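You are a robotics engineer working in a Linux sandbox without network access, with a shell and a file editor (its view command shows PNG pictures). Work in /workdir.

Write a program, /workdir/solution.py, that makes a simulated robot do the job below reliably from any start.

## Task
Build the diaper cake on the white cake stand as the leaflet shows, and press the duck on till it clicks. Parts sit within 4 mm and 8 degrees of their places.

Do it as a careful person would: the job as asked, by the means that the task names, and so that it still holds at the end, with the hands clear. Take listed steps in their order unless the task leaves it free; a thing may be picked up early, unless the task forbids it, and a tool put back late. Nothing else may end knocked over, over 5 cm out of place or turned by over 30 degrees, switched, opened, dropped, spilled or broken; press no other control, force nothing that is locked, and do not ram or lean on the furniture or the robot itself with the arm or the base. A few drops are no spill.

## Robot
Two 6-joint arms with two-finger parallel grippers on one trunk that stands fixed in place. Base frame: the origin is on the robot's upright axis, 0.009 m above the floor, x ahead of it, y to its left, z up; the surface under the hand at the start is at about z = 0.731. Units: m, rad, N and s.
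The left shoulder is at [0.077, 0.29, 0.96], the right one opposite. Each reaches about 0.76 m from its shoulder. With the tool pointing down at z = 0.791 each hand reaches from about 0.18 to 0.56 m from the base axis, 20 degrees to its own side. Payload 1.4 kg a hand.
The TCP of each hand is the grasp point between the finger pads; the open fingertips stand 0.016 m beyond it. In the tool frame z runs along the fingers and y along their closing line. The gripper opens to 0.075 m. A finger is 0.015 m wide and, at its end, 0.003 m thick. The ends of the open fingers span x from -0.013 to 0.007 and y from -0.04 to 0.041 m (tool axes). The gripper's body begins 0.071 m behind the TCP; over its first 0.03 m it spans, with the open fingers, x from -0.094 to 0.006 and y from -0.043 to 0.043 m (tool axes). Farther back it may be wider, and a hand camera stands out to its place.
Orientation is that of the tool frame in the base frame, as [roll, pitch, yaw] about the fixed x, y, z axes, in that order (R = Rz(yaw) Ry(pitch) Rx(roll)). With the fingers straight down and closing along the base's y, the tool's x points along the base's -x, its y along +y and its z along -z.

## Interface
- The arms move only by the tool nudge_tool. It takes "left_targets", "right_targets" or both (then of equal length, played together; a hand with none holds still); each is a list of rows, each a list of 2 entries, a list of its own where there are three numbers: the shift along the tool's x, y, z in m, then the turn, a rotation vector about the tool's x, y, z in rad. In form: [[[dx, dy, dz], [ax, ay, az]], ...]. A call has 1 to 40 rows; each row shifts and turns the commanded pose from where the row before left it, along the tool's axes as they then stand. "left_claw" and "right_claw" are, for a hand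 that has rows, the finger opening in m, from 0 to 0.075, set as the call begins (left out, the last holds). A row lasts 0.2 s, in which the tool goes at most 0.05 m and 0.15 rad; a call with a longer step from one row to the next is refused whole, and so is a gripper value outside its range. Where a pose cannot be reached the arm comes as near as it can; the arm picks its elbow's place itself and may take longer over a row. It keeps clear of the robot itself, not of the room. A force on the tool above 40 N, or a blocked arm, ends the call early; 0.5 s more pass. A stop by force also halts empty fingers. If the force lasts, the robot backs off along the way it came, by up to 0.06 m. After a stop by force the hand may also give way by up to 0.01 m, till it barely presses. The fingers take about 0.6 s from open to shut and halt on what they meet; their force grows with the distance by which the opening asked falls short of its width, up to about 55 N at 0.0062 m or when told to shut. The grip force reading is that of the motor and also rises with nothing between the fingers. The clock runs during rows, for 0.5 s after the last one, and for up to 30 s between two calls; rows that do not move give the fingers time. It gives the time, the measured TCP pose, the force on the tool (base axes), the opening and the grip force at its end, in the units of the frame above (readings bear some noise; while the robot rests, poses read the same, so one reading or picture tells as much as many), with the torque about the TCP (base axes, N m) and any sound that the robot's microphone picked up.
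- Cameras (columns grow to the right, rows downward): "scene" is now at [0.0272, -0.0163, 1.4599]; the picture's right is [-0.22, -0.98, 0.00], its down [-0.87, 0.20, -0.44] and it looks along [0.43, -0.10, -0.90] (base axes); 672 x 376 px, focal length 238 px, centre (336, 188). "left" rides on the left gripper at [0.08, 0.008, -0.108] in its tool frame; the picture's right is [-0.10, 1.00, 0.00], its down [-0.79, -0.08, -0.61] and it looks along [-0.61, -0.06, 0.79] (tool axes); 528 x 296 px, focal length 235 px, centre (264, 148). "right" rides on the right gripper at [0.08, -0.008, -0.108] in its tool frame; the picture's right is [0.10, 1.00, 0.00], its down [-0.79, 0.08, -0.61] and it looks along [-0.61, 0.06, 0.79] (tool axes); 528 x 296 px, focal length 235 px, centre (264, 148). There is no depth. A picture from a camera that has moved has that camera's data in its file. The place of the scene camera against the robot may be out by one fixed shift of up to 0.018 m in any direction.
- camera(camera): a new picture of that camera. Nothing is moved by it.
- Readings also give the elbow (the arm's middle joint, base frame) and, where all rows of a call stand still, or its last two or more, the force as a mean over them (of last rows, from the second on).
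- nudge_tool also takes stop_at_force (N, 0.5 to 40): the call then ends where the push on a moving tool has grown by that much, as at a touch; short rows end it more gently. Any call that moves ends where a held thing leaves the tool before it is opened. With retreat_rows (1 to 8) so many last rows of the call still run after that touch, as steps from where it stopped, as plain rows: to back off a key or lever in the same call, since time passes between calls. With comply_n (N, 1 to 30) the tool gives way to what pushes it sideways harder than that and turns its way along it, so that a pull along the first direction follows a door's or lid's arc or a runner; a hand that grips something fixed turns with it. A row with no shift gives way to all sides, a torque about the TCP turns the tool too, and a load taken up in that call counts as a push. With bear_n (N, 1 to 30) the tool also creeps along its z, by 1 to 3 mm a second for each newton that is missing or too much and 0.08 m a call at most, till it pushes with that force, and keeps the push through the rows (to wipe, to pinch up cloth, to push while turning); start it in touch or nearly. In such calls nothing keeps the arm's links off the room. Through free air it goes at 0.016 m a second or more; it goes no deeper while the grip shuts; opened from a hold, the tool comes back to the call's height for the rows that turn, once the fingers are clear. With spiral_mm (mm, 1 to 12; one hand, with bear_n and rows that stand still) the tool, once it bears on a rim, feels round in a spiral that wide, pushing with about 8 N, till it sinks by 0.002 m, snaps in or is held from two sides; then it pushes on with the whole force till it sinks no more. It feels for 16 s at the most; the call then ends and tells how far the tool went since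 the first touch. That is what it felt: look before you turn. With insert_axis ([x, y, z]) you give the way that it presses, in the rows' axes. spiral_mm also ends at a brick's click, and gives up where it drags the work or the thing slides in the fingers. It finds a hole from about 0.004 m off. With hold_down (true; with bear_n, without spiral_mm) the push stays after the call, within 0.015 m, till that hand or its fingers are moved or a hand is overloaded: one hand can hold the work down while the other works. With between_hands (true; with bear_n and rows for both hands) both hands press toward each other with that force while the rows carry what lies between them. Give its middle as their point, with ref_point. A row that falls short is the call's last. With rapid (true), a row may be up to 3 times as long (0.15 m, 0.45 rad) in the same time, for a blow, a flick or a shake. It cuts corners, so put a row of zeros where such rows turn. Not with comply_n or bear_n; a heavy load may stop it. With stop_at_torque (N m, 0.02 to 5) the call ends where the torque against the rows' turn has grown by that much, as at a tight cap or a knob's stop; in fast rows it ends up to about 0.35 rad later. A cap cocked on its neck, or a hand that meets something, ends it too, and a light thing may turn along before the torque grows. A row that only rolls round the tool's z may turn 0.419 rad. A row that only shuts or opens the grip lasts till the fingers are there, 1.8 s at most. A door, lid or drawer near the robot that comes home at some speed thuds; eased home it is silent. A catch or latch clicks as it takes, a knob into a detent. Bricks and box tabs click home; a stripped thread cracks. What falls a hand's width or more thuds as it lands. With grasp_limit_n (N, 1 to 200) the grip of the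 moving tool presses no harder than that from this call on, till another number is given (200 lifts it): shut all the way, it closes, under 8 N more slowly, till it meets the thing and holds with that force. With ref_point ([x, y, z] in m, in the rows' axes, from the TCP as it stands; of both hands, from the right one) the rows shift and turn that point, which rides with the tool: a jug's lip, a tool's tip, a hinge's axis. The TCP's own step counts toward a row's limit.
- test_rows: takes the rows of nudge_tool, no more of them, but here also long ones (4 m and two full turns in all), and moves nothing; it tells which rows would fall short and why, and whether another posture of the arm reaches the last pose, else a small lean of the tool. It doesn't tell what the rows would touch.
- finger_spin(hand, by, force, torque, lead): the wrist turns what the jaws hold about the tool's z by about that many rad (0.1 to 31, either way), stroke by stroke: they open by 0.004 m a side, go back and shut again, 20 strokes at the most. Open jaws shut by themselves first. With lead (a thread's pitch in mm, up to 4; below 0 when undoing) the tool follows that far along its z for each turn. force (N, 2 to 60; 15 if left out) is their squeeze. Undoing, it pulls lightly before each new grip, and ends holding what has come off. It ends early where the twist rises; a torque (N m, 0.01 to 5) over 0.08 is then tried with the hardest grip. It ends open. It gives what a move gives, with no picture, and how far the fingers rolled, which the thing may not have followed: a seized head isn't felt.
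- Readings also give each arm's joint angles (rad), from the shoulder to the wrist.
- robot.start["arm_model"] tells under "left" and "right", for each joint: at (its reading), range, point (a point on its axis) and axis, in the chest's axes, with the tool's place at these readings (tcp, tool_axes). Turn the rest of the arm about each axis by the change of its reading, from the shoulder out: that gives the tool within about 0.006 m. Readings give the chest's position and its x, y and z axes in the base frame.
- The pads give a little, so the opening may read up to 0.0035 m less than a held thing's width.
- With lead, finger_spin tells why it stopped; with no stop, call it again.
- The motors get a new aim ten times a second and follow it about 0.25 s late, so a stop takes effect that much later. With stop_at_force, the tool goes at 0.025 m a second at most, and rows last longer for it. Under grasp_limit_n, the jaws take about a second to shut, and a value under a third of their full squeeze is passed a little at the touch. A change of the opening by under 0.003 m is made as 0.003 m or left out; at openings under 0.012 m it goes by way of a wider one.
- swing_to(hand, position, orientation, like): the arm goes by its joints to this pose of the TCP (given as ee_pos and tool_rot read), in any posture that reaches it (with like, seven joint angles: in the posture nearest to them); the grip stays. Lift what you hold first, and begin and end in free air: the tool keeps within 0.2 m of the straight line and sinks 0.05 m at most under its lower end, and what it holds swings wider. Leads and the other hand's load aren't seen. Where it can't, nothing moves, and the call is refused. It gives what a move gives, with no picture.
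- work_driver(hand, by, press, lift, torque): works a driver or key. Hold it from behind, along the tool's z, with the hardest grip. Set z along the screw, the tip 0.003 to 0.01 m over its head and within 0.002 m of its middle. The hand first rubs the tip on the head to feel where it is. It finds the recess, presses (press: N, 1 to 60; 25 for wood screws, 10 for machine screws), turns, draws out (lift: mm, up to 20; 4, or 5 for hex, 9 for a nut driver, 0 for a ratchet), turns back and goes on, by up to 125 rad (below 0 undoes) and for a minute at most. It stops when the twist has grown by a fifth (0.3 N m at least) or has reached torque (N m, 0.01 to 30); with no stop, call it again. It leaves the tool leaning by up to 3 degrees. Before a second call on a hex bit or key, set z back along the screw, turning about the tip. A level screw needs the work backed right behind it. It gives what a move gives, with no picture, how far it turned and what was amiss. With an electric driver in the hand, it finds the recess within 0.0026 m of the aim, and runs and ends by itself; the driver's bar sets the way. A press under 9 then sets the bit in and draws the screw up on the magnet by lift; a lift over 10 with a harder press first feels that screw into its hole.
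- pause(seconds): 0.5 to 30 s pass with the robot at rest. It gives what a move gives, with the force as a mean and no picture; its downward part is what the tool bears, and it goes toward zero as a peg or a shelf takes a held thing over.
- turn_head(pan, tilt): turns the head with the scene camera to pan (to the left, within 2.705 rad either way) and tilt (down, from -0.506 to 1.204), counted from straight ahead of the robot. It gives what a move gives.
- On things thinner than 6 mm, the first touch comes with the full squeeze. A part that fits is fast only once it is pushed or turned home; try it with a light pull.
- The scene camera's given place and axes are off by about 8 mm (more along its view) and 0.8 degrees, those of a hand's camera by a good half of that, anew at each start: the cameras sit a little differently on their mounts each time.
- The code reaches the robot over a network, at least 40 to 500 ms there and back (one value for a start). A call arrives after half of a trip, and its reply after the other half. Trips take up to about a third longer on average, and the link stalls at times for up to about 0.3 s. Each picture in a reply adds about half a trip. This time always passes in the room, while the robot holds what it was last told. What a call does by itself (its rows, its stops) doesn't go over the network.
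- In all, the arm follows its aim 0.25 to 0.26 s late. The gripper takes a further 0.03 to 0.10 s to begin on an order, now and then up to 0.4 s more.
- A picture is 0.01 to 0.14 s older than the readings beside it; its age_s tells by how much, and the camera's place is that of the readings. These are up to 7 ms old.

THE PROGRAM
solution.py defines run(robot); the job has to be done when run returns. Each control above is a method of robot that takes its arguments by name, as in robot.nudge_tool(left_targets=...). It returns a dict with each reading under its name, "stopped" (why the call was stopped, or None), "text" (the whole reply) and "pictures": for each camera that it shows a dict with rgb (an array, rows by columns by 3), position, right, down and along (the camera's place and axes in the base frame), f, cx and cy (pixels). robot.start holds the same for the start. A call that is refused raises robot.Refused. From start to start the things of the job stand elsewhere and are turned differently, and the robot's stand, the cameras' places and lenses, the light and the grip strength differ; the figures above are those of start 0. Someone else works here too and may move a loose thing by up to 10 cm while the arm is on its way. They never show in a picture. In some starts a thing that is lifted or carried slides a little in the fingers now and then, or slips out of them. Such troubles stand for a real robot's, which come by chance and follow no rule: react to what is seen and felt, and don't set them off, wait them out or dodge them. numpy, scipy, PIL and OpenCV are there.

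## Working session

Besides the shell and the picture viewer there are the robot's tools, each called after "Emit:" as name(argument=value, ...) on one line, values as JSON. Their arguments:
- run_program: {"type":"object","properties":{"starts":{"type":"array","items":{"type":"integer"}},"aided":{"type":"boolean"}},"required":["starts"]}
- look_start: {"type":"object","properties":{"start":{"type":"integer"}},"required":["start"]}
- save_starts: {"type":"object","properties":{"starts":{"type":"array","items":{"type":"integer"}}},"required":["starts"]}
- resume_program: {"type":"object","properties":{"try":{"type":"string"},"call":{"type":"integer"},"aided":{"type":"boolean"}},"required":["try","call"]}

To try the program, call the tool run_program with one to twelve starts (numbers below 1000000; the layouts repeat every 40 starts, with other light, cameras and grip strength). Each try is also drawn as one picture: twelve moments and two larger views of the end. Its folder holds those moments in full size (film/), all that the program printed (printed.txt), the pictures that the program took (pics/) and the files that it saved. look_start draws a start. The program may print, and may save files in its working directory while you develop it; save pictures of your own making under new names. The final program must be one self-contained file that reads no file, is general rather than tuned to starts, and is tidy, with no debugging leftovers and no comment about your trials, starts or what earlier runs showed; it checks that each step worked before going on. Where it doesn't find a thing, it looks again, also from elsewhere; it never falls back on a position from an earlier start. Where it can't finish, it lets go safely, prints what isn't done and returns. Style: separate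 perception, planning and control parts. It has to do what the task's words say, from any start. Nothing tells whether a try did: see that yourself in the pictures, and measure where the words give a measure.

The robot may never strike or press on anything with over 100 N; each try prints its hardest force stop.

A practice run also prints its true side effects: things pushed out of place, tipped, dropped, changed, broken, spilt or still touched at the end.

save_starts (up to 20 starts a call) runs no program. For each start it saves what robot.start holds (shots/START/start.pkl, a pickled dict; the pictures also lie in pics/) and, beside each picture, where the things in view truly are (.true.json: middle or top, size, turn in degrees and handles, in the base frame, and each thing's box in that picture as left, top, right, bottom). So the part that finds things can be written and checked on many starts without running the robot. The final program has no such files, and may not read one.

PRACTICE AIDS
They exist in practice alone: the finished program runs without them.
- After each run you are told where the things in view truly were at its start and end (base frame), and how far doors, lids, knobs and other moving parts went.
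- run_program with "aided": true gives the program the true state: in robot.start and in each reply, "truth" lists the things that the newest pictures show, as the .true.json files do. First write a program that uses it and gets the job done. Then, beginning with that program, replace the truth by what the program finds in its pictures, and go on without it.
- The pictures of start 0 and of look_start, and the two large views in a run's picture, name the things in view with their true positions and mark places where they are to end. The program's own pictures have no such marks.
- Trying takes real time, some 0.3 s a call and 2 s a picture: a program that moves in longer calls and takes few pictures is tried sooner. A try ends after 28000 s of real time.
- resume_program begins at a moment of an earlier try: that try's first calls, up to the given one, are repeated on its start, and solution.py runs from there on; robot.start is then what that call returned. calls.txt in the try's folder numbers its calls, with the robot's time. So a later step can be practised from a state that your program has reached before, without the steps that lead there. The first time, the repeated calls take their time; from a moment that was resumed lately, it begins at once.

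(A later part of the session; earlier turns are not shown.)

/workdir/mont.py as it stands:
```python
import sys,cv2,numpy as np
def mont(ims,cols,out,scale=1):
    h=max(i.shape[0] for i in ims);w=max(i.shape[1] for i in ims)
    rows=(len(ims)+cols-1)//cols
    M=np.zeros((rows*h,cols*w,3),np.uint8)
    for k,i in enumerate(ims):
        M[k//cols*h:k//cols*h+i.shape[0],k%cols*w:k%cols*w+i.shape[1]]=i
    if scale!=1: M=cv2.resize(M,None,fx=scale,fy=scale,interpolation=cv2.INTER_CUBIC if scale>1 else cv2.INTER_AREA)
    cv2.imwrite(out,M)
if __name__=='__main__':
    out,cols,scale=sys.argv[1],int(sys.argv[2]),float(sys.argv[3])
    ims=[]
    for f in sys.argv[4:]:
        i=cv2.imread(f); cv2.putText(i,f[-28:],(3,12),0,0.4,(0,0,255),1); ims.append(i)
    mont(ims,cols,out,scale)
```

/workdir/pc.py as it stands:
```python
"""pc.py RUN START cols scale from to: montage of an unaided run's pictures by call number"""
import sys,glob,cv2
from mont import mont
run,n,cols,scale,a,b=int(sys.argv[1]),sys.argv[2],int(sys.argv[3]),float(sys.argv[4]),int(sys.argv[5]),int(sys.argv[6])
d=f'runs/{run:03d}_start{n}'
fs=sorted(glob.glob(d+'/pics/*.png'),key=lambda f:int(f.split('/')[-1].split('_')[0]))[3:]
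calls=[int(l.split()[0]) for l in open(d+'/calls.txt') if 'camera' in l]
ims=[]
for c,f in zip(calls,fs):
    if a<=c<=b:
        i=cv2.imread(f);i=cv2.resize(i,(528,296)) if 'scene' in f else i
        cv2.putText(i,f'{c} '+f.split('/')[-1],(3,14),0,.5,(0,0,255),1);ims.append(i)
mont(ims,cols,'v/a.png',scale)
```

View /workdir/v/a.png

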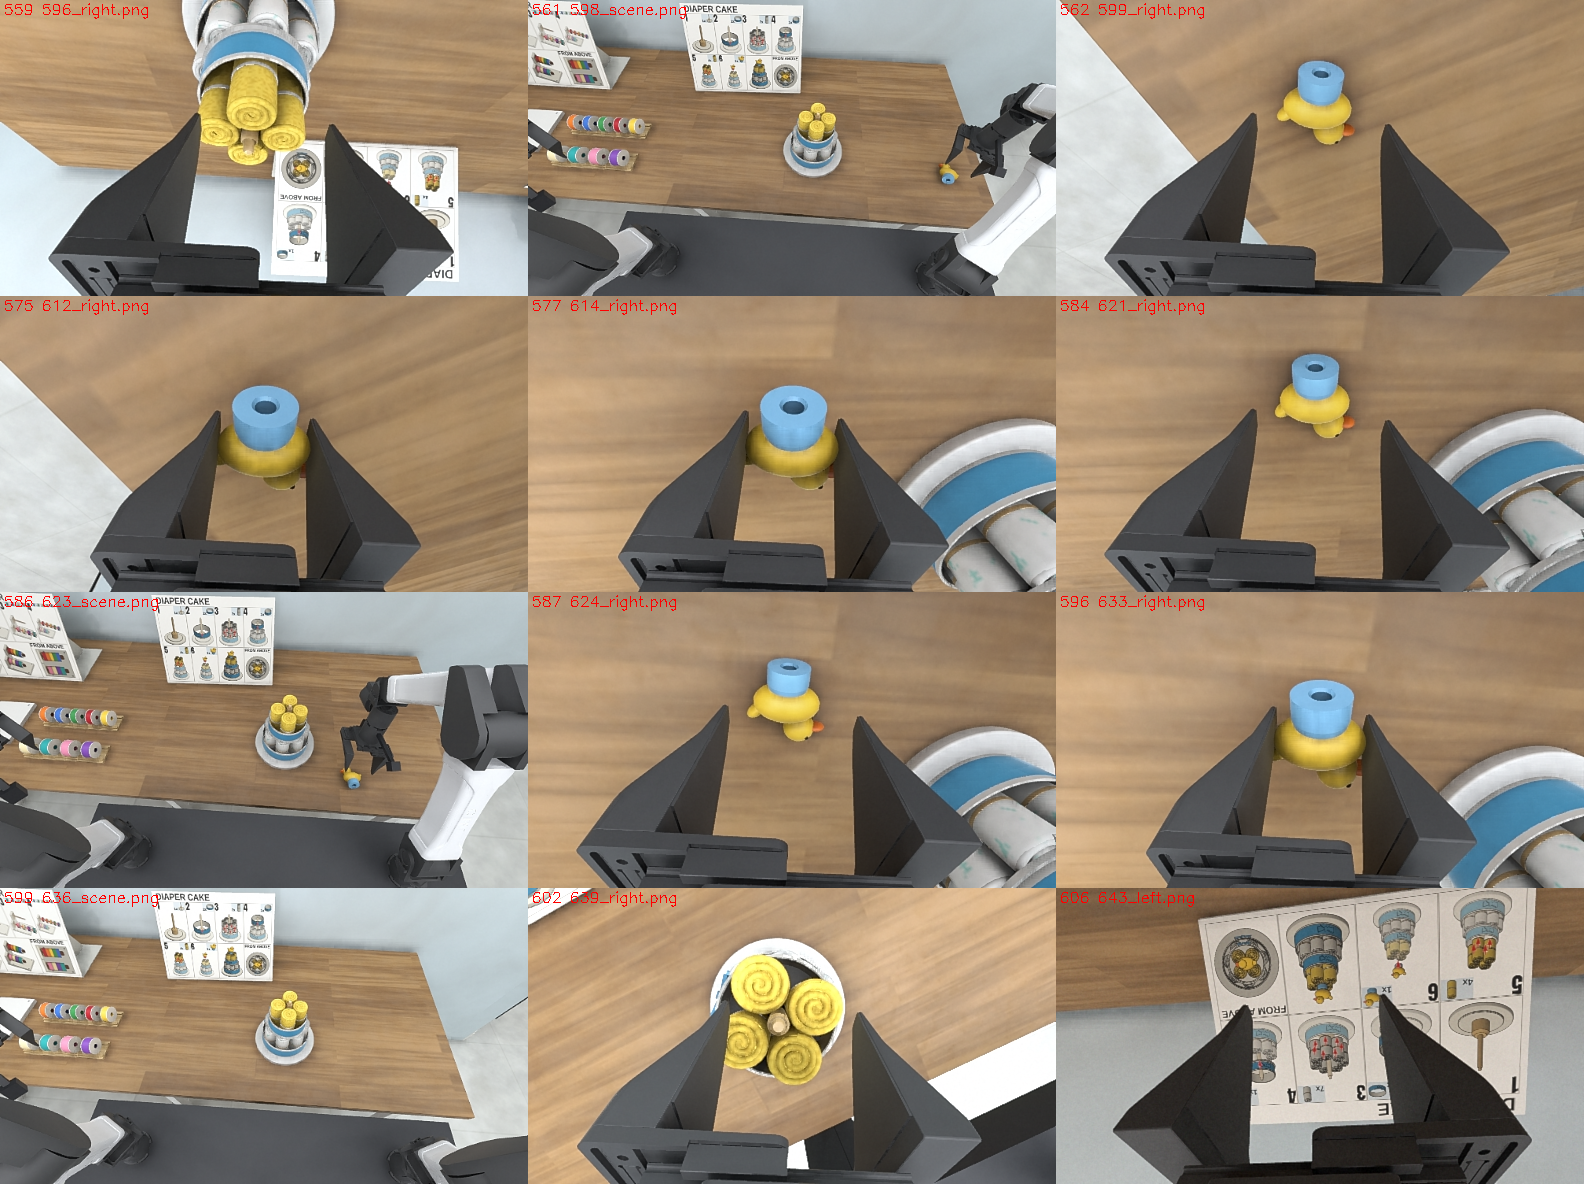

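```bash
cd /workdir && cp solution.py final_v1.py && sed -n 1,200p src/p3_plan.py; cat > solution.py <<'E'
def run(robot):
    print(robot.start['text'][:900])
E
```

```text
# ======================================================================================
# Planning: clearances, paths, viewpoints, grasps and the order of moves
# ======================================================================================

TURNS = round_angles(36)  # the ways round in which grasps and set-downs are tried
TRAVEL_MARGIN = 0.022
TRAVEL_FLOOR = 0.088  # no loose thing on the table is taller
BRUSH = 0.002  # the share of the usual clearance that is given up where there is no other way


def park_joints(side):
    return np.array([1.05 * SIDES[side], -.4, 1.9, 1.1, 0, 0])


def part_balls(kind):
    """A carried part as balls in its own frame."""
    if kind in RINGS:
        rim = np.vstack([circle(kind.radius - .006, z, round_angles(24)) for z in (.008, .036)])
        floor = np.vstack([circle(radius, .008, round_angles(12)) for radius in (.02, .038)])
        centres = np.vstack([rim, floor])
        return np.c_[centres, np.full(len(centres), .01)]
    if kind is DUCK:
        return np.array([[0, 0, .011, .016], [0, 0, .038, .033]])
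    return ball_row((0, 0, .017), (0, 0, .068), .023, 4)


class Space:
    """The room that one arm has, as things stand."""

    def __init__(self, world, model, without=(), with_other_arm=False, with_load=False, brush=0.0):
        self.model, self.room = model, world.room
        self.brush = brush  # it may come closer than usual to the parts, and so to its joints' limits
        self.shapes = [(part.kind, part.pose) for part in world.parts
                       if part not in without and part.holder is not model]
        self.other = np.zeros((0, 4))
        if with_other_arm:
            self.other = coarse_balls(next(arm for arm in world.arms.values() if arm is not model))
        self.load = [np.c_[carry(part.local, balls[:, :3]), balls[:, 3]] for part in world.parts
                     if with_load and part.holder is model for balls in [part_balls(part.kind)]]

    def balls(self, frames, gap):
        hand = np.vstack(hand_pieces(self.model.gap if gap is None else gap))
        hand[:, 3] += np.interp(hand[:, Z], (-.07, -.005), (.003, 0))  # less sure away from the tips
        groups = list(LINK_BALLS.items()) + [(6, np.vstack([hand] + self.load))]
        centres = [carry(frames[:, i].astype(np.float32), balls[:, :3].astype(np.float32)) for i, balls in groups]
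        return np.hstack(centres), np.concatenate([balls[:, 3] for _, balls in groups]).astype(np.float32)

    def own_clearance(self, joints, gap):
        """How far the hand is from where the robot, which goes by its readings, would stop it short of its body."""
        frames, hand = self.model.nominal_shoulder @ link_frames(joints), slice(LINK_BALL_COUNT, None)
        centres, radii = self.balls(frames, gap)
        radii[len(radii) - sum(map(len, self.load)):] -= .012  # it keeps more room than a load needs
        upper_arm = carry(inverse(frames[:, 1]), centres[:, hand])
        upper_arm[..., Z] -= upper_arm[..., Z].clip(0, LINKS[1, Z, 3])
        return (np.minimum(body_distance(centres[:, hand]), length(upper_arm) - .04) - radii[hand]).min(1)

    def clearance(self, joints, gap=None, floor=0.0, enough=0.04):
        """The least distance between the arm and anything else, for each row of joint angles."""
        if len(joints) > 1500:
            return np.concatenate([self.clearance(half, gap, floor, enough) for half in np.array_split(joints, 2)])
        centres, radii = self.balls(self.model.frames(joints), gap)
        from_room = np.minimum(centres[..., Z] - floor, self.room.distance(centres) - .004) - radii
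        least = np.minimum(from_room.min(1), enough)
        low, high = (centres - radii[:, None]).min(1), (centres + radii[:, None]).max(1)
        near = np.flatnonzero(centres[:, LINK_BALL_COUNT:, X].min(1) < .24)
        if len(near):
            least[near] = np.minimum(least[near], self.own_clearance(joints[near], gap) + 3 * self.brush)
        fore = slice(len(LINK_BALLS[1]), LINK_BALL_COUNT)
        least = np.minimum(least, (body_distance(centres[:, fore]) - radii[fore] - .005).min(1))
        for kind, pose in self.shapes:
            corners = carry(pose, grid([-1, 1], [-1, 1], [0, 1]) * [kind.radius, kind.radius, kind.height])
            near = np.flatnonzero((np.maximum(corners.min(0) - high, low - corners.max(0)) < least[:, None]).all(1))
            if len(near):
                local = carry(inverse(pose).astype(np.float32), centres[near])
                least[near] = np.minimum(least[near], (kind.distance(local) - radii).min(1) + self.brush)
        for ball in self.other.astype(np.float32):
            near = np.flatnonzero((np.maximum(ball[:3] - high, low - ball[:3]) < least[:, None] + ball[3]).all(1))
            if len(near):
                least[near] = np.minimum(least[near], (length(centres[near] - ball[:3]) - radii).min(1) - ball[3])
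        return np.where(joint_room(joints) > -.04, least, -1)

    def way_out(self, joints):
        """Short straight moves from a tight place to where the arm can travel. A load is taken away
        from the table's edge before it is lifted high."""
        steps = np.vstack([[0, 0, .03], circle(.018, .026, round_angles(8)), circle(.022, .004, round_angles(8))])
        path = [joints]
        for _ in range(12):
            here, above_floor = (self.clearance(path[-1][None], floor=floor)[0] for floor in (0, TRAVEL_FLOOR))
            if above_floor >= TRAVEL_MARGIN:
                break
            tools = shift(*steps.T) @ self.model.frames(path[-1])[6]
            ends = self.model.solve(tools)
            middles, clear = self.clearance((ends + path[-1]) / 2), self.clearance(ends)
            safe = (joint_room(ends) > 0) & (np.minimum(middles, clear) > min(here - .0007, .012))
            if not safe.any():
                break
            brink = np.maximum(.14 - self.room.inland[self.room.cells(tools[:, :3, 3])[:2]], 0) * (len(path) < 6)
            gain = (clear + 2 * self.clearance(ends, floor=TRAVEL_FLOOR) + .3 * steps[:, Z]
                    - 20 * len(self.load) * brink ** 2)
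            path.append(ends[np.where(safe, gain, -9).argmax()])
        return path

    def path(self, goal):
        """Corners of a free path from where the arm is to the goal, or None."""
        if self.clearance(goal[None])[0] < -.002:
            return None
        first, last = self.way_out(self.model.joints), self.way_out(goal)
        ends = np.array([first[-1], last[-1]])
        floor = min(TRAVEL_FLOOR, min(self.clearance(ends, floor=1.0)) + 1.0 - TRAVEL_MARGIN)
        margin = min(TRAVEL_MARGIN, min(self.clearance(ends, floor=floor))) - .003
        if margin < .002:
            return None

        def free(a, b):
            count = int(abs(a - b) @ [.6, .6, .45, .3, .2, .1] / .02) + 2
            return self.clearance(np.linspace(a, b, count), floor=floor, enough=.03).min() >= margin

        if free(*ends):
            return first[1:] + last[::-1]
        random = np.random.default_rng(0)
        mix = random.dirichlet([1, 1, .6], 240) @ np.vstack([ends, np.r_[ends[:, 0].mean(), -.3, 1.4, 1, 0, 0]])
        nodes = mix + random.normal(size=mix.shape) * random.uniform(.05, .45, (len(mix), 1))
        nodes = np.vstack([ends, nodes[(joint_room(nodes) > .05) & (self.clearance(nodes, floor=floor) > .03)]])
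        costs = length((nodes[:, None] - nodes) * [1, 1, .8, .5, .4, .25]) + .1
        costs[0, 1] = costs[1, 0] = 0
        checked = set()
        for _ in range(400):
            before = csgraph.dijkstra(costs, indices=1, return_predecessors=True)[1]
            if before[0] < 0:
                break
            route = [0]
            while route[-1] != 1:
                route.append(before[route[-1]])
            for a, b in zip(route, route[1:]):
                if (a, b) not in checked and not free(nodes[a], nodes[b]):
                    costs[a, b] = costs[b, a] = 0
                    break
                checked.add((a, b))
            else:
                return first[1:] + list(nodes[route[1:-1]]) + last[::-1]
        return None

    def rate(self, tools, gap, tightest=0.001):
        """The cost of passing through the tool poses along the first axis; infinite if it can't be."""
        joints = self.model.solve(tools)
        room = joint_room(joints).min(0)
        able = room > .015 - 20 * self.brush
        clear = np.full(room.shape, -1.0)
        clear[able] = 0.012
        for stage in joints[::-1]:
            if able.any():
                clear[able] = np.minimum(clear[able], self.clearance(stage[able], gap, enough=.012))
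                able &= clear > tightest
        cost = (2 * np.exp(-room / .12) + 8 * np.exp(-room / .03) + 4 * np.exp(-abs(clear - tightest) / .003)
                + .12 * np.sum(joints[-1][..., 4:] ** 2, -1)
                + sum(3 * np.exp(-(length(joints[-1] - setback) / .3) ** 2) for setback in self.model.setbacks))
        return np.where(able, cost, np.inf)


def coarse_balls(model, joints=None):
    """An arm as a few large balls in the world."""
    frames = model.frames(model.joints if joints is None else joints)
    hand = np.array([[-.01, -.03, -.01, .034], [-.01, .03, -.01, .034], [-.02, 0, -.065, .07],
                     [-.06, 0, -.08, .062], [.07, 0, -.118, .036], [-.044, 0, -.165, .055]])
    return np.vstack([np.c_[carry(frames[i], balls[:, :3]), balls[:, 3] + .012]
                      for i, balls in [(6, hand)] + list(LINK_BALLS.items())])


def viewpoints(world, model, target, side=None, height=50 * DEG, distance=0.24, work=()):
    """Joint angles, best first, from which the hand camera sees the target point. side is the wanted
    compass direction from the target; work, tool poses of the other arm to see past and keep off."""
    target = np.asarray(target)
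    compass, slope, far, aside, over = grid(round_angles(24), np.arange(3, 90, 12) * DEG, np.arange(.17, .5, .05),
                                            [-.4, 0, .4], [.1, .3]).T
    eyes = target + circle(far * np.cos(slope), far * np.sin(slope), compass)
    level = np.arctan2(-model.mount[X, Z], model.mount[Z, Z])
    aims = pointing(compass + np.pi + aside / np.maximum(np.cos(slope), .3), np.pi / 2 - slope + over - level)
    tools = shift(*eyes.T) @ aims @ shift(*-model.mount[:3, 3])
    joints = model.solve(tools)
    cost = (((slope - height) / .4) ** 2 + (np.log(far / distance) / .35) ** 2
            + abs(aside) * np.where(over < .2, 8, 2.5)
            + np.exp(-joint_room(joints) / .15) + .12 * length(joints - model.joints))
    if side is not None:
        cost += (wrap(compass - side) / .5) ** 2
    order = np.flatnonzero(joint_room(joints) > .04)
    space = Space(world, model, with_load=True)
    worker = next(arm for arm in world.arms.values() if arm is not model)
    for tool in work:
        space.other = np.vstack([space.other, coarse_balls(worker, worker.solve(tool))])
        balls, sights = np.vstack(worker.pieces(worker.solve(tool))), (eyes[order] - target) / far[order, None]
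        along = np.clip(sights @ (balls[:, :3] - target).T, .005, far[order, None])
        beside = length(target + along[..., None] * sights[:, None] - balls[:, :3]) - balls[:, 3]
        cost[order] += 6 * np.clip(1 - beside / (.008 + .12 * along), 0, 1).max(1)
    order = order[np.argsort(cost[order])]
    for batch in np.array_split(order, len(order) // 100 + 1):
        yield from joints[batch][space.clearance(joints[batch], WIDE_OPEN, TRAVEL_FLOOR) > .03]
```

Emit:
resume_program(try="030_start233", call=597)

```text
start 233: the program ran to its end; ended at 973 s after 0 calls; force stops 0; side effects: cake duck on the floor; picture: runs/031_start233/film.png
truly, at the start (base frame, m): cake stand middle [0.434, -0.039, 0.843], turned -94.0 degrees; ribbon band middle [0.513, 0.178, 0.761], turned -73.0 degrees; cake tier middle [0.614, -0.201, 0.76], turned 0.0 degrees; diaper roll middle [0.337, 0.405, 0.78], turned -146.0 degrees; diaper roll middle [0.367, 0.114, 0.78], turned -160.0 degrees; diaper roll middle [0.273, -0.174, 0.78], turned -24.0 degrees; diaper roll middle [0.268, -0.007, 0.78], turned -114.0 degrees; diaper roll middle [0.3, 0.208, 0.78], turned -179.0 degrees; diaper roll middle [0.334, 0.302, 0.78], turned 12.0 degrees; diaper roll middle [0.427, 0.345, 0.78], turned 5.0 degrees; terry roll middle [0.25, -0.344, 0.78], turned 172.0 degrees; terry roll middle [0.292, -0.27, 0.78], turned 180.0 degrees; terry roll middle [0.577, -0.379, 0.78], turned 171.0 degrees; terry roll middle [0.447, -0.225, 0.78], turned 37.0 degrees; duck topper middle [0.372, -0.477, 0.754], turned 62.0 degrees
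truly, at the end (base frame, m): cake stand middle [0.434, -0.039, 0.843], turned -94.0 degrees; ribbon band middle [0.435, -0.037, 0.777], turned 133.0 degrees; cake tier middle [0.434, -0.038, 0.866], turned 133.0 degrees; diaper roll middle [0.397, -0.071, 0.801], turned 103.0 degrees; diaper roll middle [0.436, -0.089, 0.801], turned -133.0 degrees; diaper roll middle [0.451, 0.008, 0.801], turned -17.0 degrees; diaper roll middle [0.481, -0.025, 0.801], turned -112.0 degrees; diaper roll middle [0.473, -0.067, 0.801], turned 174.0 degrees; diaper roll middle [0.386, -0.029, 0.801], turned -131.0 degrees; diaper roll middle [0.409, 0.006, 0.801], turned -23.0 degrees; terry roll middle [0.404, -0.038, 0.89], turned -121.0 degrees; terry roll middle [0.434, -0.008, 0.89], turned -176.0 degrees; terry roll middle [0.432, -0.069, 0.89], turned -126.0 degrees; terry roll middle [0.464, -0.04, 0.89], turned 45.0 degrees; wide purple spool middle [0.349, 0.588, 0.772], turned -1.0 degrees; wide pink spool middle [0.349, 0.656, 0.772], turned -1.0 degrees
time: 973.4
left_ee_pos: [0.1811, 0.5104, 1.0516]
left_tool_rot: [-3.138, 0.548, -2.089]
left_contact_force: [1.6, -0.6, 0.4]
left_moment: [-0.01, -0.01, -0.01]
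left_finger_gap: 0.075
left_grip_force: 0.0
left_joint angles: [-1.051, -0.408, 0.0, 1.909, 1.094, 1.569, 0.002]
left_elbow: [0.018, 0.2261, 1.202]
right_ee_pos: [0.3397, -0.2577, 0.9075]
right_tool_rot: [3.044, -0.218, -3.117]
right_contact_force: [-0.4, 0.2, -0.6]
right_moment: [0.0, 0.0, 0.0]
right_finger_gap: 0.0372
right_grip_force: 0.1
right_joint angles: [0.079, 0.438, 0.0, 1.641, 1.274, 1.463, 0.052]
right_elbow: [0.1922, -0.2899, 1.1991]
right joints allow a turn about the tool's z of: [2.094, -2.094]
chest position: [0.0, -0.0001, 0.9599]
chest axes: [[1.0, 0.0, 0.0], [0.0, 1.0, 0.0], [0.0, 0.0, 1.0]]
head pan, tilt: [0.073, 1.059]
heard: thud, thud, thud, thud
stopped in row 8 (right hand): the held thing left the tool
```

```bash
cd /workdir && cp final_v1.py solution.py && grep -H "Setback.*slipped" runs/0[12][0-9]_*/printed.txt runs/030*/printed.txt | cut -c1-110 | sed 's/printed.txt:Setback: the//; s/has slipped.*//' | sort | uniq -c; ls -d runs/0[12]* | cut -c6-8 | sort | uniq -c | tr '\n' ' '
```

```text
      1 runs/016_start1/ duck topper 
      1 runs/020_start6/ ribbon band 
      1 runs/022_start23/ duck topper 
      1 runs/024_start57/ duck topper 
      1 runs/026_start88/ terry roll 
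      1 runs/030_start233/ duck topper 
      4 010       2 011       3 012       2 013       4 014       6 015       6 016       4 017       1 018       8 019      12 020      12 021      12 022      12 023      12 024      12 025      12 026      12 028      12 029 
```

View /workdir/runs/030_start221/film.png

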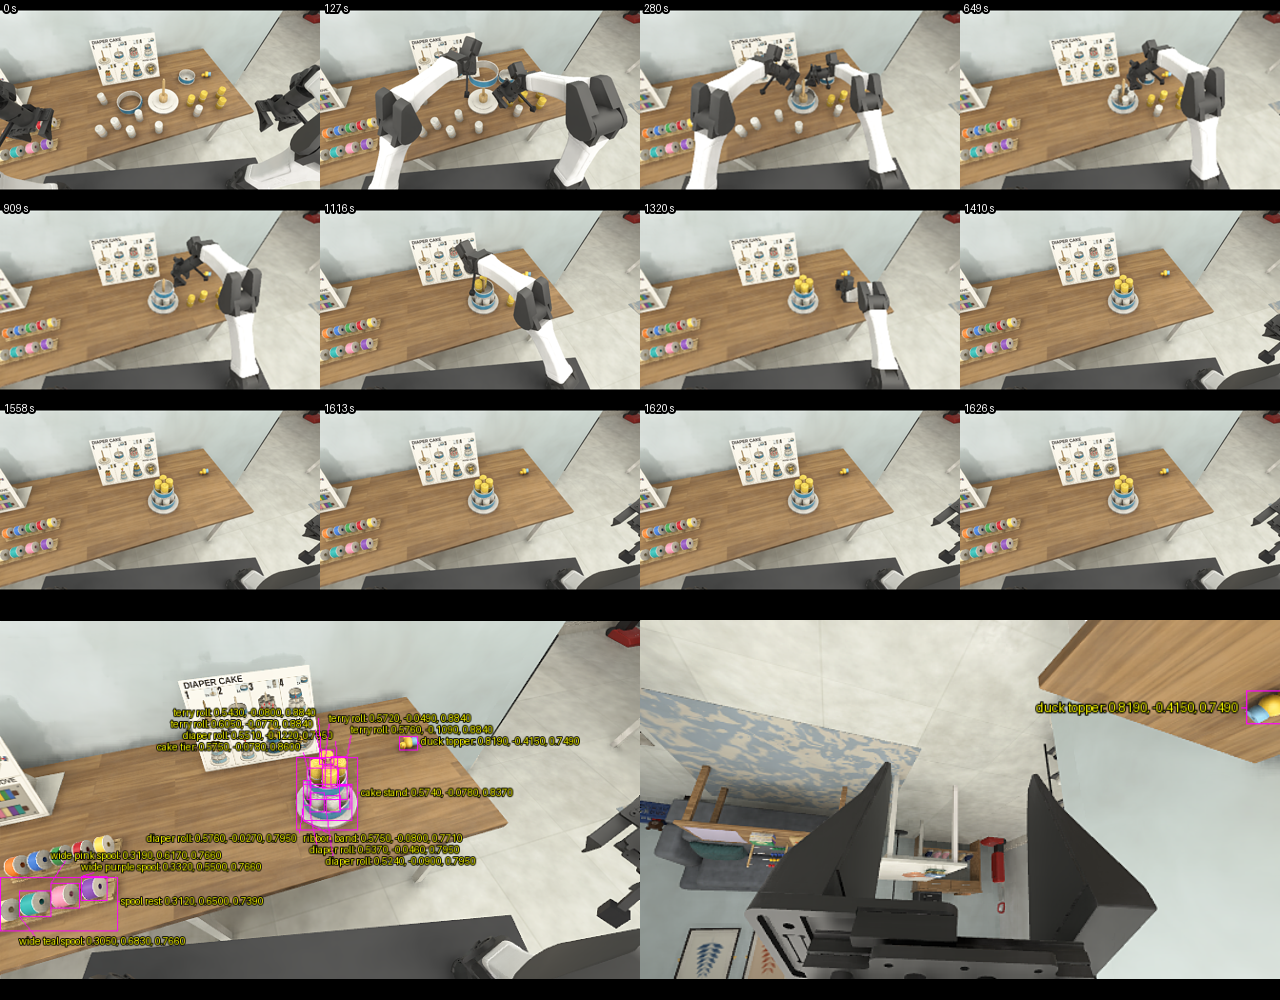

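```bash
cd /workdir && awk '$2>1270 && $2<1420' runs/030_start221/calls.txt | awk '{printf "%s:%s%s ", $1,$2,substr($4,1,1)}'; sed -n 200,500p src/p3_plan.py
```

```text
746:1271.7n 747:1271.9c 748:1272.3c 749:1274.2n 750:1275.9n 751:1277.4n 752:1279.4n 753:1281.0n 754:1282.7n 755:1283.9n 756:1284.1c 757:1284.5c 758:1286.3n 759:1288.5n 760:1290.4n 761:1290.7c 762:1291.1c 763:1296.5n 764:1298.0n 765:1298.3c 766:1305.9n 767:1306.1c 768:1308.0n 769:1309.7n 770:1313.5n 771:1319.6n 772:1322.0n 773:1327.5n 774:1327.7c 775:1332.3n 776:1332.5c 777:1339.8n 778:1340.0c 779:1341.9n 780:1345.6n 781:1351.7n 782:1354.1n 783:1359.9n 784:1360.1c 785:1364.7n 786:1365.0c 787:1372.4n 788:1372.7c 789:1378.8n 790:1379.0c 791:1383.7n 792:1383.9c 793:1391.4n 794:1391.6c 795:1395.7n 796:1401.8n 797:1404.2n 798:1410.0n 799:1410.3c 800:1414.8n 801:1415.0c 
def bite(pitch, depth, reach=np.inf):
    """Tool pose, from the top of an upright thing, with the fingertips that far down it. They are
    centred on its axis, but reach past it by no more than that."""
    corners = np.array([[.0072, 0, -.055], [.0072, 0, .014], [.0045, 0, .016], [-.009, 0, .0134], [-.057, 0, -.044]])
    rim = carry(pointing(0, pitch), np.vstack([np.linspace(a, b, 80) for a, b in zip(corners, corners[1:])]))
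    height = -depth - rim[:, Z].min()
    sunk = rim[rim[:, Z] + height < 0, X]
    return shift(min(np.ptp(sunk) / 2, reach) - sunk.max(), 0, height) @ pointing(0, pitch)


def pinch(pitch):
    """Tool pose that has the middle of the pads at the origin."""
    return pointing(0, pitch) @ shift(.003, 0, -.007)


class Grip:
    """The grasps of a kind of part: tool poses in its frame and their costs, by family and way round."""

    def __init__(self, families, ways, width, opening, force, held):
        self.tools = turn(Z, TURNS) @ np.array([tool for tool, _ in families])[:, None]
        self.costs = np.array([cost for _, cost in families])[:, None] + np.where(ways, 0, np.inf)
        self.width, self.opening, self.force = width, opening, force
        self.held = held  # the least and the most that the opening reads with the part held


def make_grip(kind):
    if kind in ROLLS:
        pitches = np.array([0, 15, 30, 45, 57, 67, 74]) * DEG
        families = [(shift(z=kind.height - .013) @ pinch(pitch), .6 * pitch ** 2) for pitch in pitches[:-1]]
        families += [(shift(z=kind.height) @ bite(pitch, .013), 1 + .6 * pitch ** 2) for pitch in pitches]
        families += [(shift(z=kind.height - .0095) @ pinch(72.5 * DEG), 2)]
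        if kind is TERRY:  # the last one is held from where its neighbours stand
            families += [(shift(z=kind.height) @ bite(pitch, .019, .0055), .7 + .6 * pitch ** 2)
                         for pitch in pitches[2:-1]]
        return Grip(families, TURNS >= 0, 2 * ROLL_RADIUS, .068, 15, (.025, .047))
    if kind in RINGS:
        wall = shift(kind.tubes[-1][0] - .0014, 0, kind.height - .013)
        families = [(wall @ turn(Z, way) @ shift(.0055 * np.tan(pitch)) @ pinch(pitch), pitch ** 2)
                    for pitch in np.array([0, 15, 30, 42, 52, 60]) * DEG for way in (-90 * DEG, 90 * DEG)]
        return Grip(families, abs(wrap(TURNS - BOW)) * kind.radius > .045, .005, .03, 25, (.001, .014))
    # The duck is held by chest and rump, with the finger's edge just under its tail.
    under_tail = {-150: .001, -135: .002, -120: .001, -105: 0, -90: 0, -75: 0, -60: .001, 70: -.011, 80: -.0095,
                  90: -.008, 100: -.0065, 110: -.0055, 120: -.005, 130: -.0045, 140: -.0045, 150: -.004, 160: -.004}
    families = [(shift(z=.03) @ turn(Z, -90 * DEG) @ pointing(0, pitch * DEG) @ shift(-contact, 0, -.0065),
                 (abs(contact + .003) / .0065) ** 4) for pitch, contact in under_tail.items()]
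    # Held by head and socket, it can only be turned round on the table.
    families += [(inverse(DUCK_LYING) @ shift(.008, -.001, .016) @ turn(Z, way) @ pinch(pitch), 2)
                 for pitch in np.array([0, 20, 35, 42, 48]) * DEG
                 for way in np.array([-5, 10, 25, 175, 190, 205]) * DEG]
    families += [(mirrored(tool), cost) for tool, cost in families]
    return Grip(families, TURNS == 0, .066, WIDE_OPEN, 20, (.03, .072))


def resting(part):
    """How a part is set down on the table."""
    if part.kind is not DUCK:
        return np.eye(4)
    left_side_up = (-part.local[Z, Y] if part.holder else part.pose[Z, Y]) > -.2
    return DUCK_LYING if left_side_up else mirrored(DUCK_LYING)


GRIPS = {kind: make_grip(kind) for kind in KINDS if kind is not STAND}
SET_DOWN_COST, HOPELESS = 6, 100
ALLOWED_SHIFT, ALLOWED_TURN = 0.004, 8 * DEG
DUCK_SEAT = 0.2002  # where the duck rests on the peg; it clicks home a millimetre lower
# Where the fingers lack room, a roll is let go higher up and leaning outward: poses in its seat, and costs.
RELEASES = [(shift(z=drop + .012) @ turn(Y, lean * DEG) @ shift(z=-.012), cost)
            for drop, lean, cost in ((.001, 0, 0), (.0015, 2, .5), (.005, 3, 1.5), (.012, 4, 3.5), (.015, 0, 4.5))]


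class Seat:
    """A place for a part, on the table or in the stand's frame, and the way into it."""

    def __init__(self, kind, pose, approach=(0, 0, .04), hover=0.012, stand=None, precision=0.004):
        self.kind, self.local, self.stand = kind, pose, stand
        self.approach, self.hover, self.precision = np.array(approach), hover, precision
        self.home = self

    def turned(self, rotation):
        """The same place with the part facing another way."""
        seat = copy.copy(self)
        seat.local = self.local @ rotation
        return seat

    @property
    def pose(self):
        return self.local if self.stand is None else self.stand.pose @ self.local

    def misfit(self, part):
        """How far the part is from here, as a share of what the task allows."""
        off = inverse(self.pose) @ part.pose
        angle = np.arccos(min(off[Z, Z], 1)) if self.kind in ROLLS else length(rotation_vector(off))
        middle = np.array([[0, 0, self.kind.height / 2]])
        return max(length(carry(off, middle) - middle)[0] / ALLOWED_SHIFT, angle / ALLOWED_TURN)

    def rate(self, space, tools, tightest=0.001):
        """The cost of setting a part down here with these tool poses in its frame, by way of release."""
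        releases = RELEASES if self.kind in ROLLS and self.stand else RELEASES[:1]
        gap, hover = GRIPS[self.kind].width + .006, np.array([0, 0, self.hover])
        way_in = [shift(*offset) @ self.pose @ tools
                  for offset in (self.approach, (self.approach + hover) / 2, hover, hover / 2)]
        above = space.rate(np.array(way_in if self.stand else way_in[:1]), gap, tightest)
        costs = np.full((len(releases),) + above.shape, np.inf)
        able = np.isfinite(above)
        for cost, (release, extra) in zip(costs, releases):
            down = space.rate((self.pose @ release @ tools[able])[None], gap, tightest)
            cost[able] = np.maximum(above[able], down) + extra
            able &= cost > above + extra + .5
        return costs

    def hemmed_in(self, world):
        return all(np.isinf(self.grasp_costs(Space(world, model))).all() for model in world.arms.values())

    def grasp_costs(self, space):
        """The cost of setting a part down here, for each of its kind's grasps."""
        costs = self.rate(space, GRIPS[self.kind].tools).min(0)
        return np.broadcast_to(costs.min(1, keepdims=True), costs.shape) if self.kind in ROLLS else costs


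def cake_seats(stand, phase):
    """The leaflet's places, step by step, with the whole cake turned by phase on the round stand."""
    def on_axis(kind, z, hover):
        return [Seat(kind, shift(z=z) @ turn(Z, phase), (0, 0, PEG_TOP + .022 - z), hover, stand, .0006)]

    def in_ring(kind, z, radius, first):
        return [Seat(kind, turn(Z, angle) @ shift(radius, 0, z), circle(.02, .06, angle), .053, stand, .001)
                for angle in phase + first + round_angles(kind.count)]

    tier = DISC_TOP + ROLL_HEIGHT
    return {BAND: on_axis(BAND, PLATE_TOP, .016), DIAPER: in_ring(DIAPER, DISC_TOP, .0497, 90 * DEG),
            TIER: on_axis(TIER, tier, PEG_TOP + .005 - tier), TERRY: in_ring(TERRY, tier + TIER_FLOOR, .031, 45 * DEG),
            DUCK: on_axis(DUCK, DUCK_SEAT, PEG_TOP + .005 - DUCK_SEAT)}


def ring_order(world, seats):
    """The cost and the best order of the free seats of a ring of rolls: those set first hinder the hand."""
    kind, count, foot = seats[0].kind, len(seats), shift(*seats[0].stand.pose[:3, 3])
    wall = (BAND, foot @ shift(z=PLATE_TOP)) if kind is DIAPER else (TIER, foot @ shift(z=DISC_TOP + ROLL_HEIGHT))
    loose = np.array([part.middle for part in world.of(kind) if not part.seat] or [world.stand.middle])
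    free = frozenset(i for i in range(count) if all(part.seat is not seats[i] for part in world.parts))

    @functools.lru_cache(None)
    def grasp_costs(i, *taken):
        costs = []
        for model in world.arms.values():
            space = Space(world, model)
            space.shapes = [(STAND, foot), wall] + [(kind, seats[j].pose) for j in taken]
            beyond = np.mean(length(loose - model.shoulder[:3, 3]) > .68)
            setting = seats[i].rate(space, GRIPS[kind].tools).min(0)
            costs.append(setting + GRIPS[kind].costs + SET_DOWN_COST * beyond ** 3)
        return np.array(costs)

    @functools.lru_cache(None)
    def best(left):
        """The cost and the order of filling these seats when all others are taken."""
        options = []
        for i in left:
            here = np.max([grasp_costs(i, j) for j in range(count) if j not in left] or [grasp_costs(i)], 0).min()
            cost, order = best(left - {i})
            options.append((min(here, HOPELESS) + cost, (i,) + order))
        return min(options, default=(0, ()))

    return best(free)


def clear_hold(space, pose, planned, seen):
    """A part's pose in the hand as it is seen, but turned back toward the planned one as far as it
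    takes to keep the hand clear of things when the part is brought to this pose."""
    back = rotation_vector(planned @ inverse(seen))
    holds = np.array([displaced(seen, np.r_[0, 0, 0, share * back]) for share in np.linspace(0, 1, 7)])
    clear = space.clearance(space.model.solve(pose @ inverse(holds)))
    return holds[np.argmax(clear > min(clear[-1], 0) - .002)]


def pre_grasp(tools):
    """Where the open hand waits and looks before it goes to these grasps."""
    return shift(z=.04) @ tools @ shift(z=-.018)


def opening_for(part):
    """How far the fingers open for a part: less in the cake and close to the robot."""
    grip = GRIPS[part.kind]
    return min(grip.opening, grip.width + (.009 if part.seat else .012 + max(part.middle[X] - .2, 0)))


BLADE = np.array([.0072, 0, -.002])  # the point on the shut fingers' edge that presses the duck
PRESSES = (shift(-.0115, 0, .0456) @ turn(Z, np.add.outer([-90, 90], np.arange(-20, 21, 10)).ravel() * DEG)
           @ pointing(0, np.array([[84], [90], [96]]) * DEG) @ shift(*-BLADE)).reshape(-1, 4, 4)


def plan_press(world, pose):
    """The cost, the arm and the tool pose in the duck's frame for pressing on the duck's back."""
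    tools = pose @ PRESSES
    ways = np.array([shift(z=.035) @ tools, tools])
    costs = np.array([Space(world, model, without=world.of(DUCK)).rate(ways, 0, .002)
                      for model in world.arms.values()]) + 10 * PRESSES[:, X, Z] ** 2 + 30 * PRESSES[:, Z, Z] ** 2
    arm, best = np.unravel_index(costs.argmin(), costs.shape)
    return costs.min(), list(world.arms)[arm], PRESSES[best]


def plan_rake(world, part):
    """The cost, the arm, the first tool pose and the stroke for drawing a far part nearer with the
    shut fingertips, which reach into a ring and over anything else."""
    model = min(world.arms.values(), key=lambda model: length(part.middle - model.shoulder[:3, 3]))
    away = part.middle - model.shoulder[:3, 3]
    first, highest = (.02 - part.kind.radius, .035) if part.kind in RINGS else (.004, .051)
    out, z, pitch, roll = grid(first + np.arange(0, .041, .005), np.arange(.02, highest, .002),
                               np.arange(40, 86, 4) * DEG, np.array([0, -50, 50, -90, 90]) * DEG).T
    tools = (shift(*part.middle[:2]) @ turn(Z, heading(away)) @ shift(out, 0, z) @ pointing(0, pitch)
             @ turn(Z, roll) @ shift(z=-.016))
    reaching = Space(world, model).rate(np.array([shift(z=.04) @ tools, tools]), 0) + 400 * z + 2 * pitch
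    reaching += np.inf if length(away[:2]) < .55 else -100 * out * (part.kind not in RINGS)
    by_cake, plans = Space(world, model, without=set(world.parts) - set(world.cake)), []
    for far, extra in ((.08, 0), (.05, 3), (.025, 8)):
        stroke = circle(-far, 0, heading(away))
        drawing = np.array([shift(*stroke / 2) @ tools, shift(*stroke) @ tools])
        costs = reaching + Space(world, model, without=[part]).rate(drawing, 0) + extra
        for i in np.argsort(costs)[:200]:
            clear = by_cake.clearance(model.solve(drawing[:, i]), 0, floor=-1).min()
            plans.append((costs[i] + 30 * np.exp(-max(clear, 0) / .008), model.side, tools[i], stroke))
    return min(plans, key=lambda plan: plan[0])


class Transfers:
    """The ways to bring a part to a seat, if need be by setting it down and taking it anew."""

    def __init__(self, world, part, without=(), brush=0.0):
        self.world, self.part, self.grip = world, part, GRIPS[part.kind]
        self.spaces = [Space(world, model, [part, *without], brush=brush) for model in world.arms.values()]
        tools = part.pose @ self.grip.tools
        self.take = np.array([space.rate(np.array([pre_grasp(tools), tools]), opening_for(part), .0015)
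                              for space in self.spaces]) + self.grip.costs + 20 * tools[..., Z, Y] ** 2

    def free_spots(self):
        """Places on the table, spread over the arms' easy reach, with room for the part."""
        room, kind = self.world.room, self.part.kind
        clear = room.free - .01
        for other, pose in self.spaces[0].shapes:
            middle = (pose @ shift(z=other.height / 2))[:2, 3]
            clear = np.minimum(clear, length(room.spots - middle) - (other.radius if pose[Z, Z] > .9 else other.size))
        spots, clear = room.spots[clear > kind.radius + .025], clear[clear > kind.radius + .025]
        chosen = [] if self.part.seat or self.part.holder else [self.part.middle[:2]]
        for wish in grid([.27, .38, .49], [0, -.12, .12, -.25, .25, -.4, .4]) if len(spots) else []:
            spot = spots[np.argmin(length(spots - wish) - 2 * np.minimum(clear - kind.radius, .07))]
            if all(length(spot - other) > .05 for other in chosen):
                chosen.append(spot)
        return chosen

    def turned_seats(self, seat, rest):
        """The seat in all its turns, and what each grasp of each arm costs there."""
        tools = turn(Z, TURNS) @ rest @ self.grip.tools[:, :1]
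        way_in = seat.pose @ np.array([pre_grasp(tools), tools])
        costs = np.array([np.maximum(seat.rate(space, tools)[0], space.rate(way_in, self.grip.opening, .003))
                          for space in self.spaces])
        if self.part.kind in ROLLS:
            return [(seat, costs.min(-1, keepdims=True))]
        return [(seat.turned(turn(Z, yaw) @ rest), np.roll(costs, -k, -1)) for k, yaw in enumerate(TURNS)]

    def table_stops(self):
        return [stop for spot in self.free_spots()
                for stop in self.turned_seats(Seat(self.part.kind, shift(*spot)), resting(self.part))]

    def plan(self, goals, directly=False):
        """The whole cost of the best way to one of these seats, and its first move: arm, grasp and seat."""
        leave = np.array([[seat.grasp_costs(space) for space in self.spaces] for seat in goals])
        targets, leave, stops = np.array(goals)[leave.argmin(0)], leave.min(0), []
        if not directly and (self.take + leave).min() > self.take.min() + leave.min() + SET_DOWN_COST:
            stops += self.table_stops
            if goals[0].stand and self.part.kind not in ROLLS:
                stops += [(seat, costs + SET_DOWN_COST) for seat, costs in self.turned_seats(goals[0], np.eye(4))]
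        seats, costs = np.array([seat for seat, _ in stops]), np.array([costs for _, costs in stops])
        for _ in range(3 if stops else 0):
            onward = costs + (costs + self.grip.costs + leave).min((1, 2, 3), keepdims=True) + SET_DOWN_COST
            targets = np.where(onward.min(0) < leave, seats[onward.argmin(0)], targets)
            leave = np.minimum(leave, onward.min(0))
        best = np.unravel_index((self.take + leave).argmin(), leave.shape)
        return (self.take + leave)[best], self.spaces[best[0]].model.side, self.grip.tools[best[1:]], targets[best]


def choose_phase(world):
    """The turn of the whole cake at and near which its parts are easiest to set."""
    band = Transfers(world, world.of(BAND)[0])
    duck = Transfers(world, world.of(DUCK)[0], [part for part in world.parts if part is not world.stand])
    if not np.isfinite(duck.take).any():  # it will be drawn nearer
        duck.take = np.min([duck.take] + [costs for _, costs in duck.table_stops], 0) + duck.grip.costs

    def cost(kind, phase):
        seats = cake_seats(world.stand, phase)[kind]
        if kind in ROLLS:
            return ring_order(world, seats)[0]
        if kind is BAND:
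            return .2 * min(band.plan(seats)[0], HOPELESS)
        return 3 * min(duck.plan(seats)[0] + plan_press(world, seats[0].pose)[0], HOPELESS)

    phases, costs = round_angles(360), 0
    for kind, count in ((BAND, 36), (DIAPER, 10), (TERRY, 5), (DUCK, 36)):
        samples = round_angles(count) / kind.count
        costs += np.interp(phases, samples, [cost(kind, each) for each in samples], period=2 * np.pi / kind.count)
    return phases[ndimage.gaussian_filter1d(costs, 3, mode='wrap').argmin()]
```

```bash
cd /workdir && python pc.py 30 221 3 1 765 803
```

```text
(no output)
```

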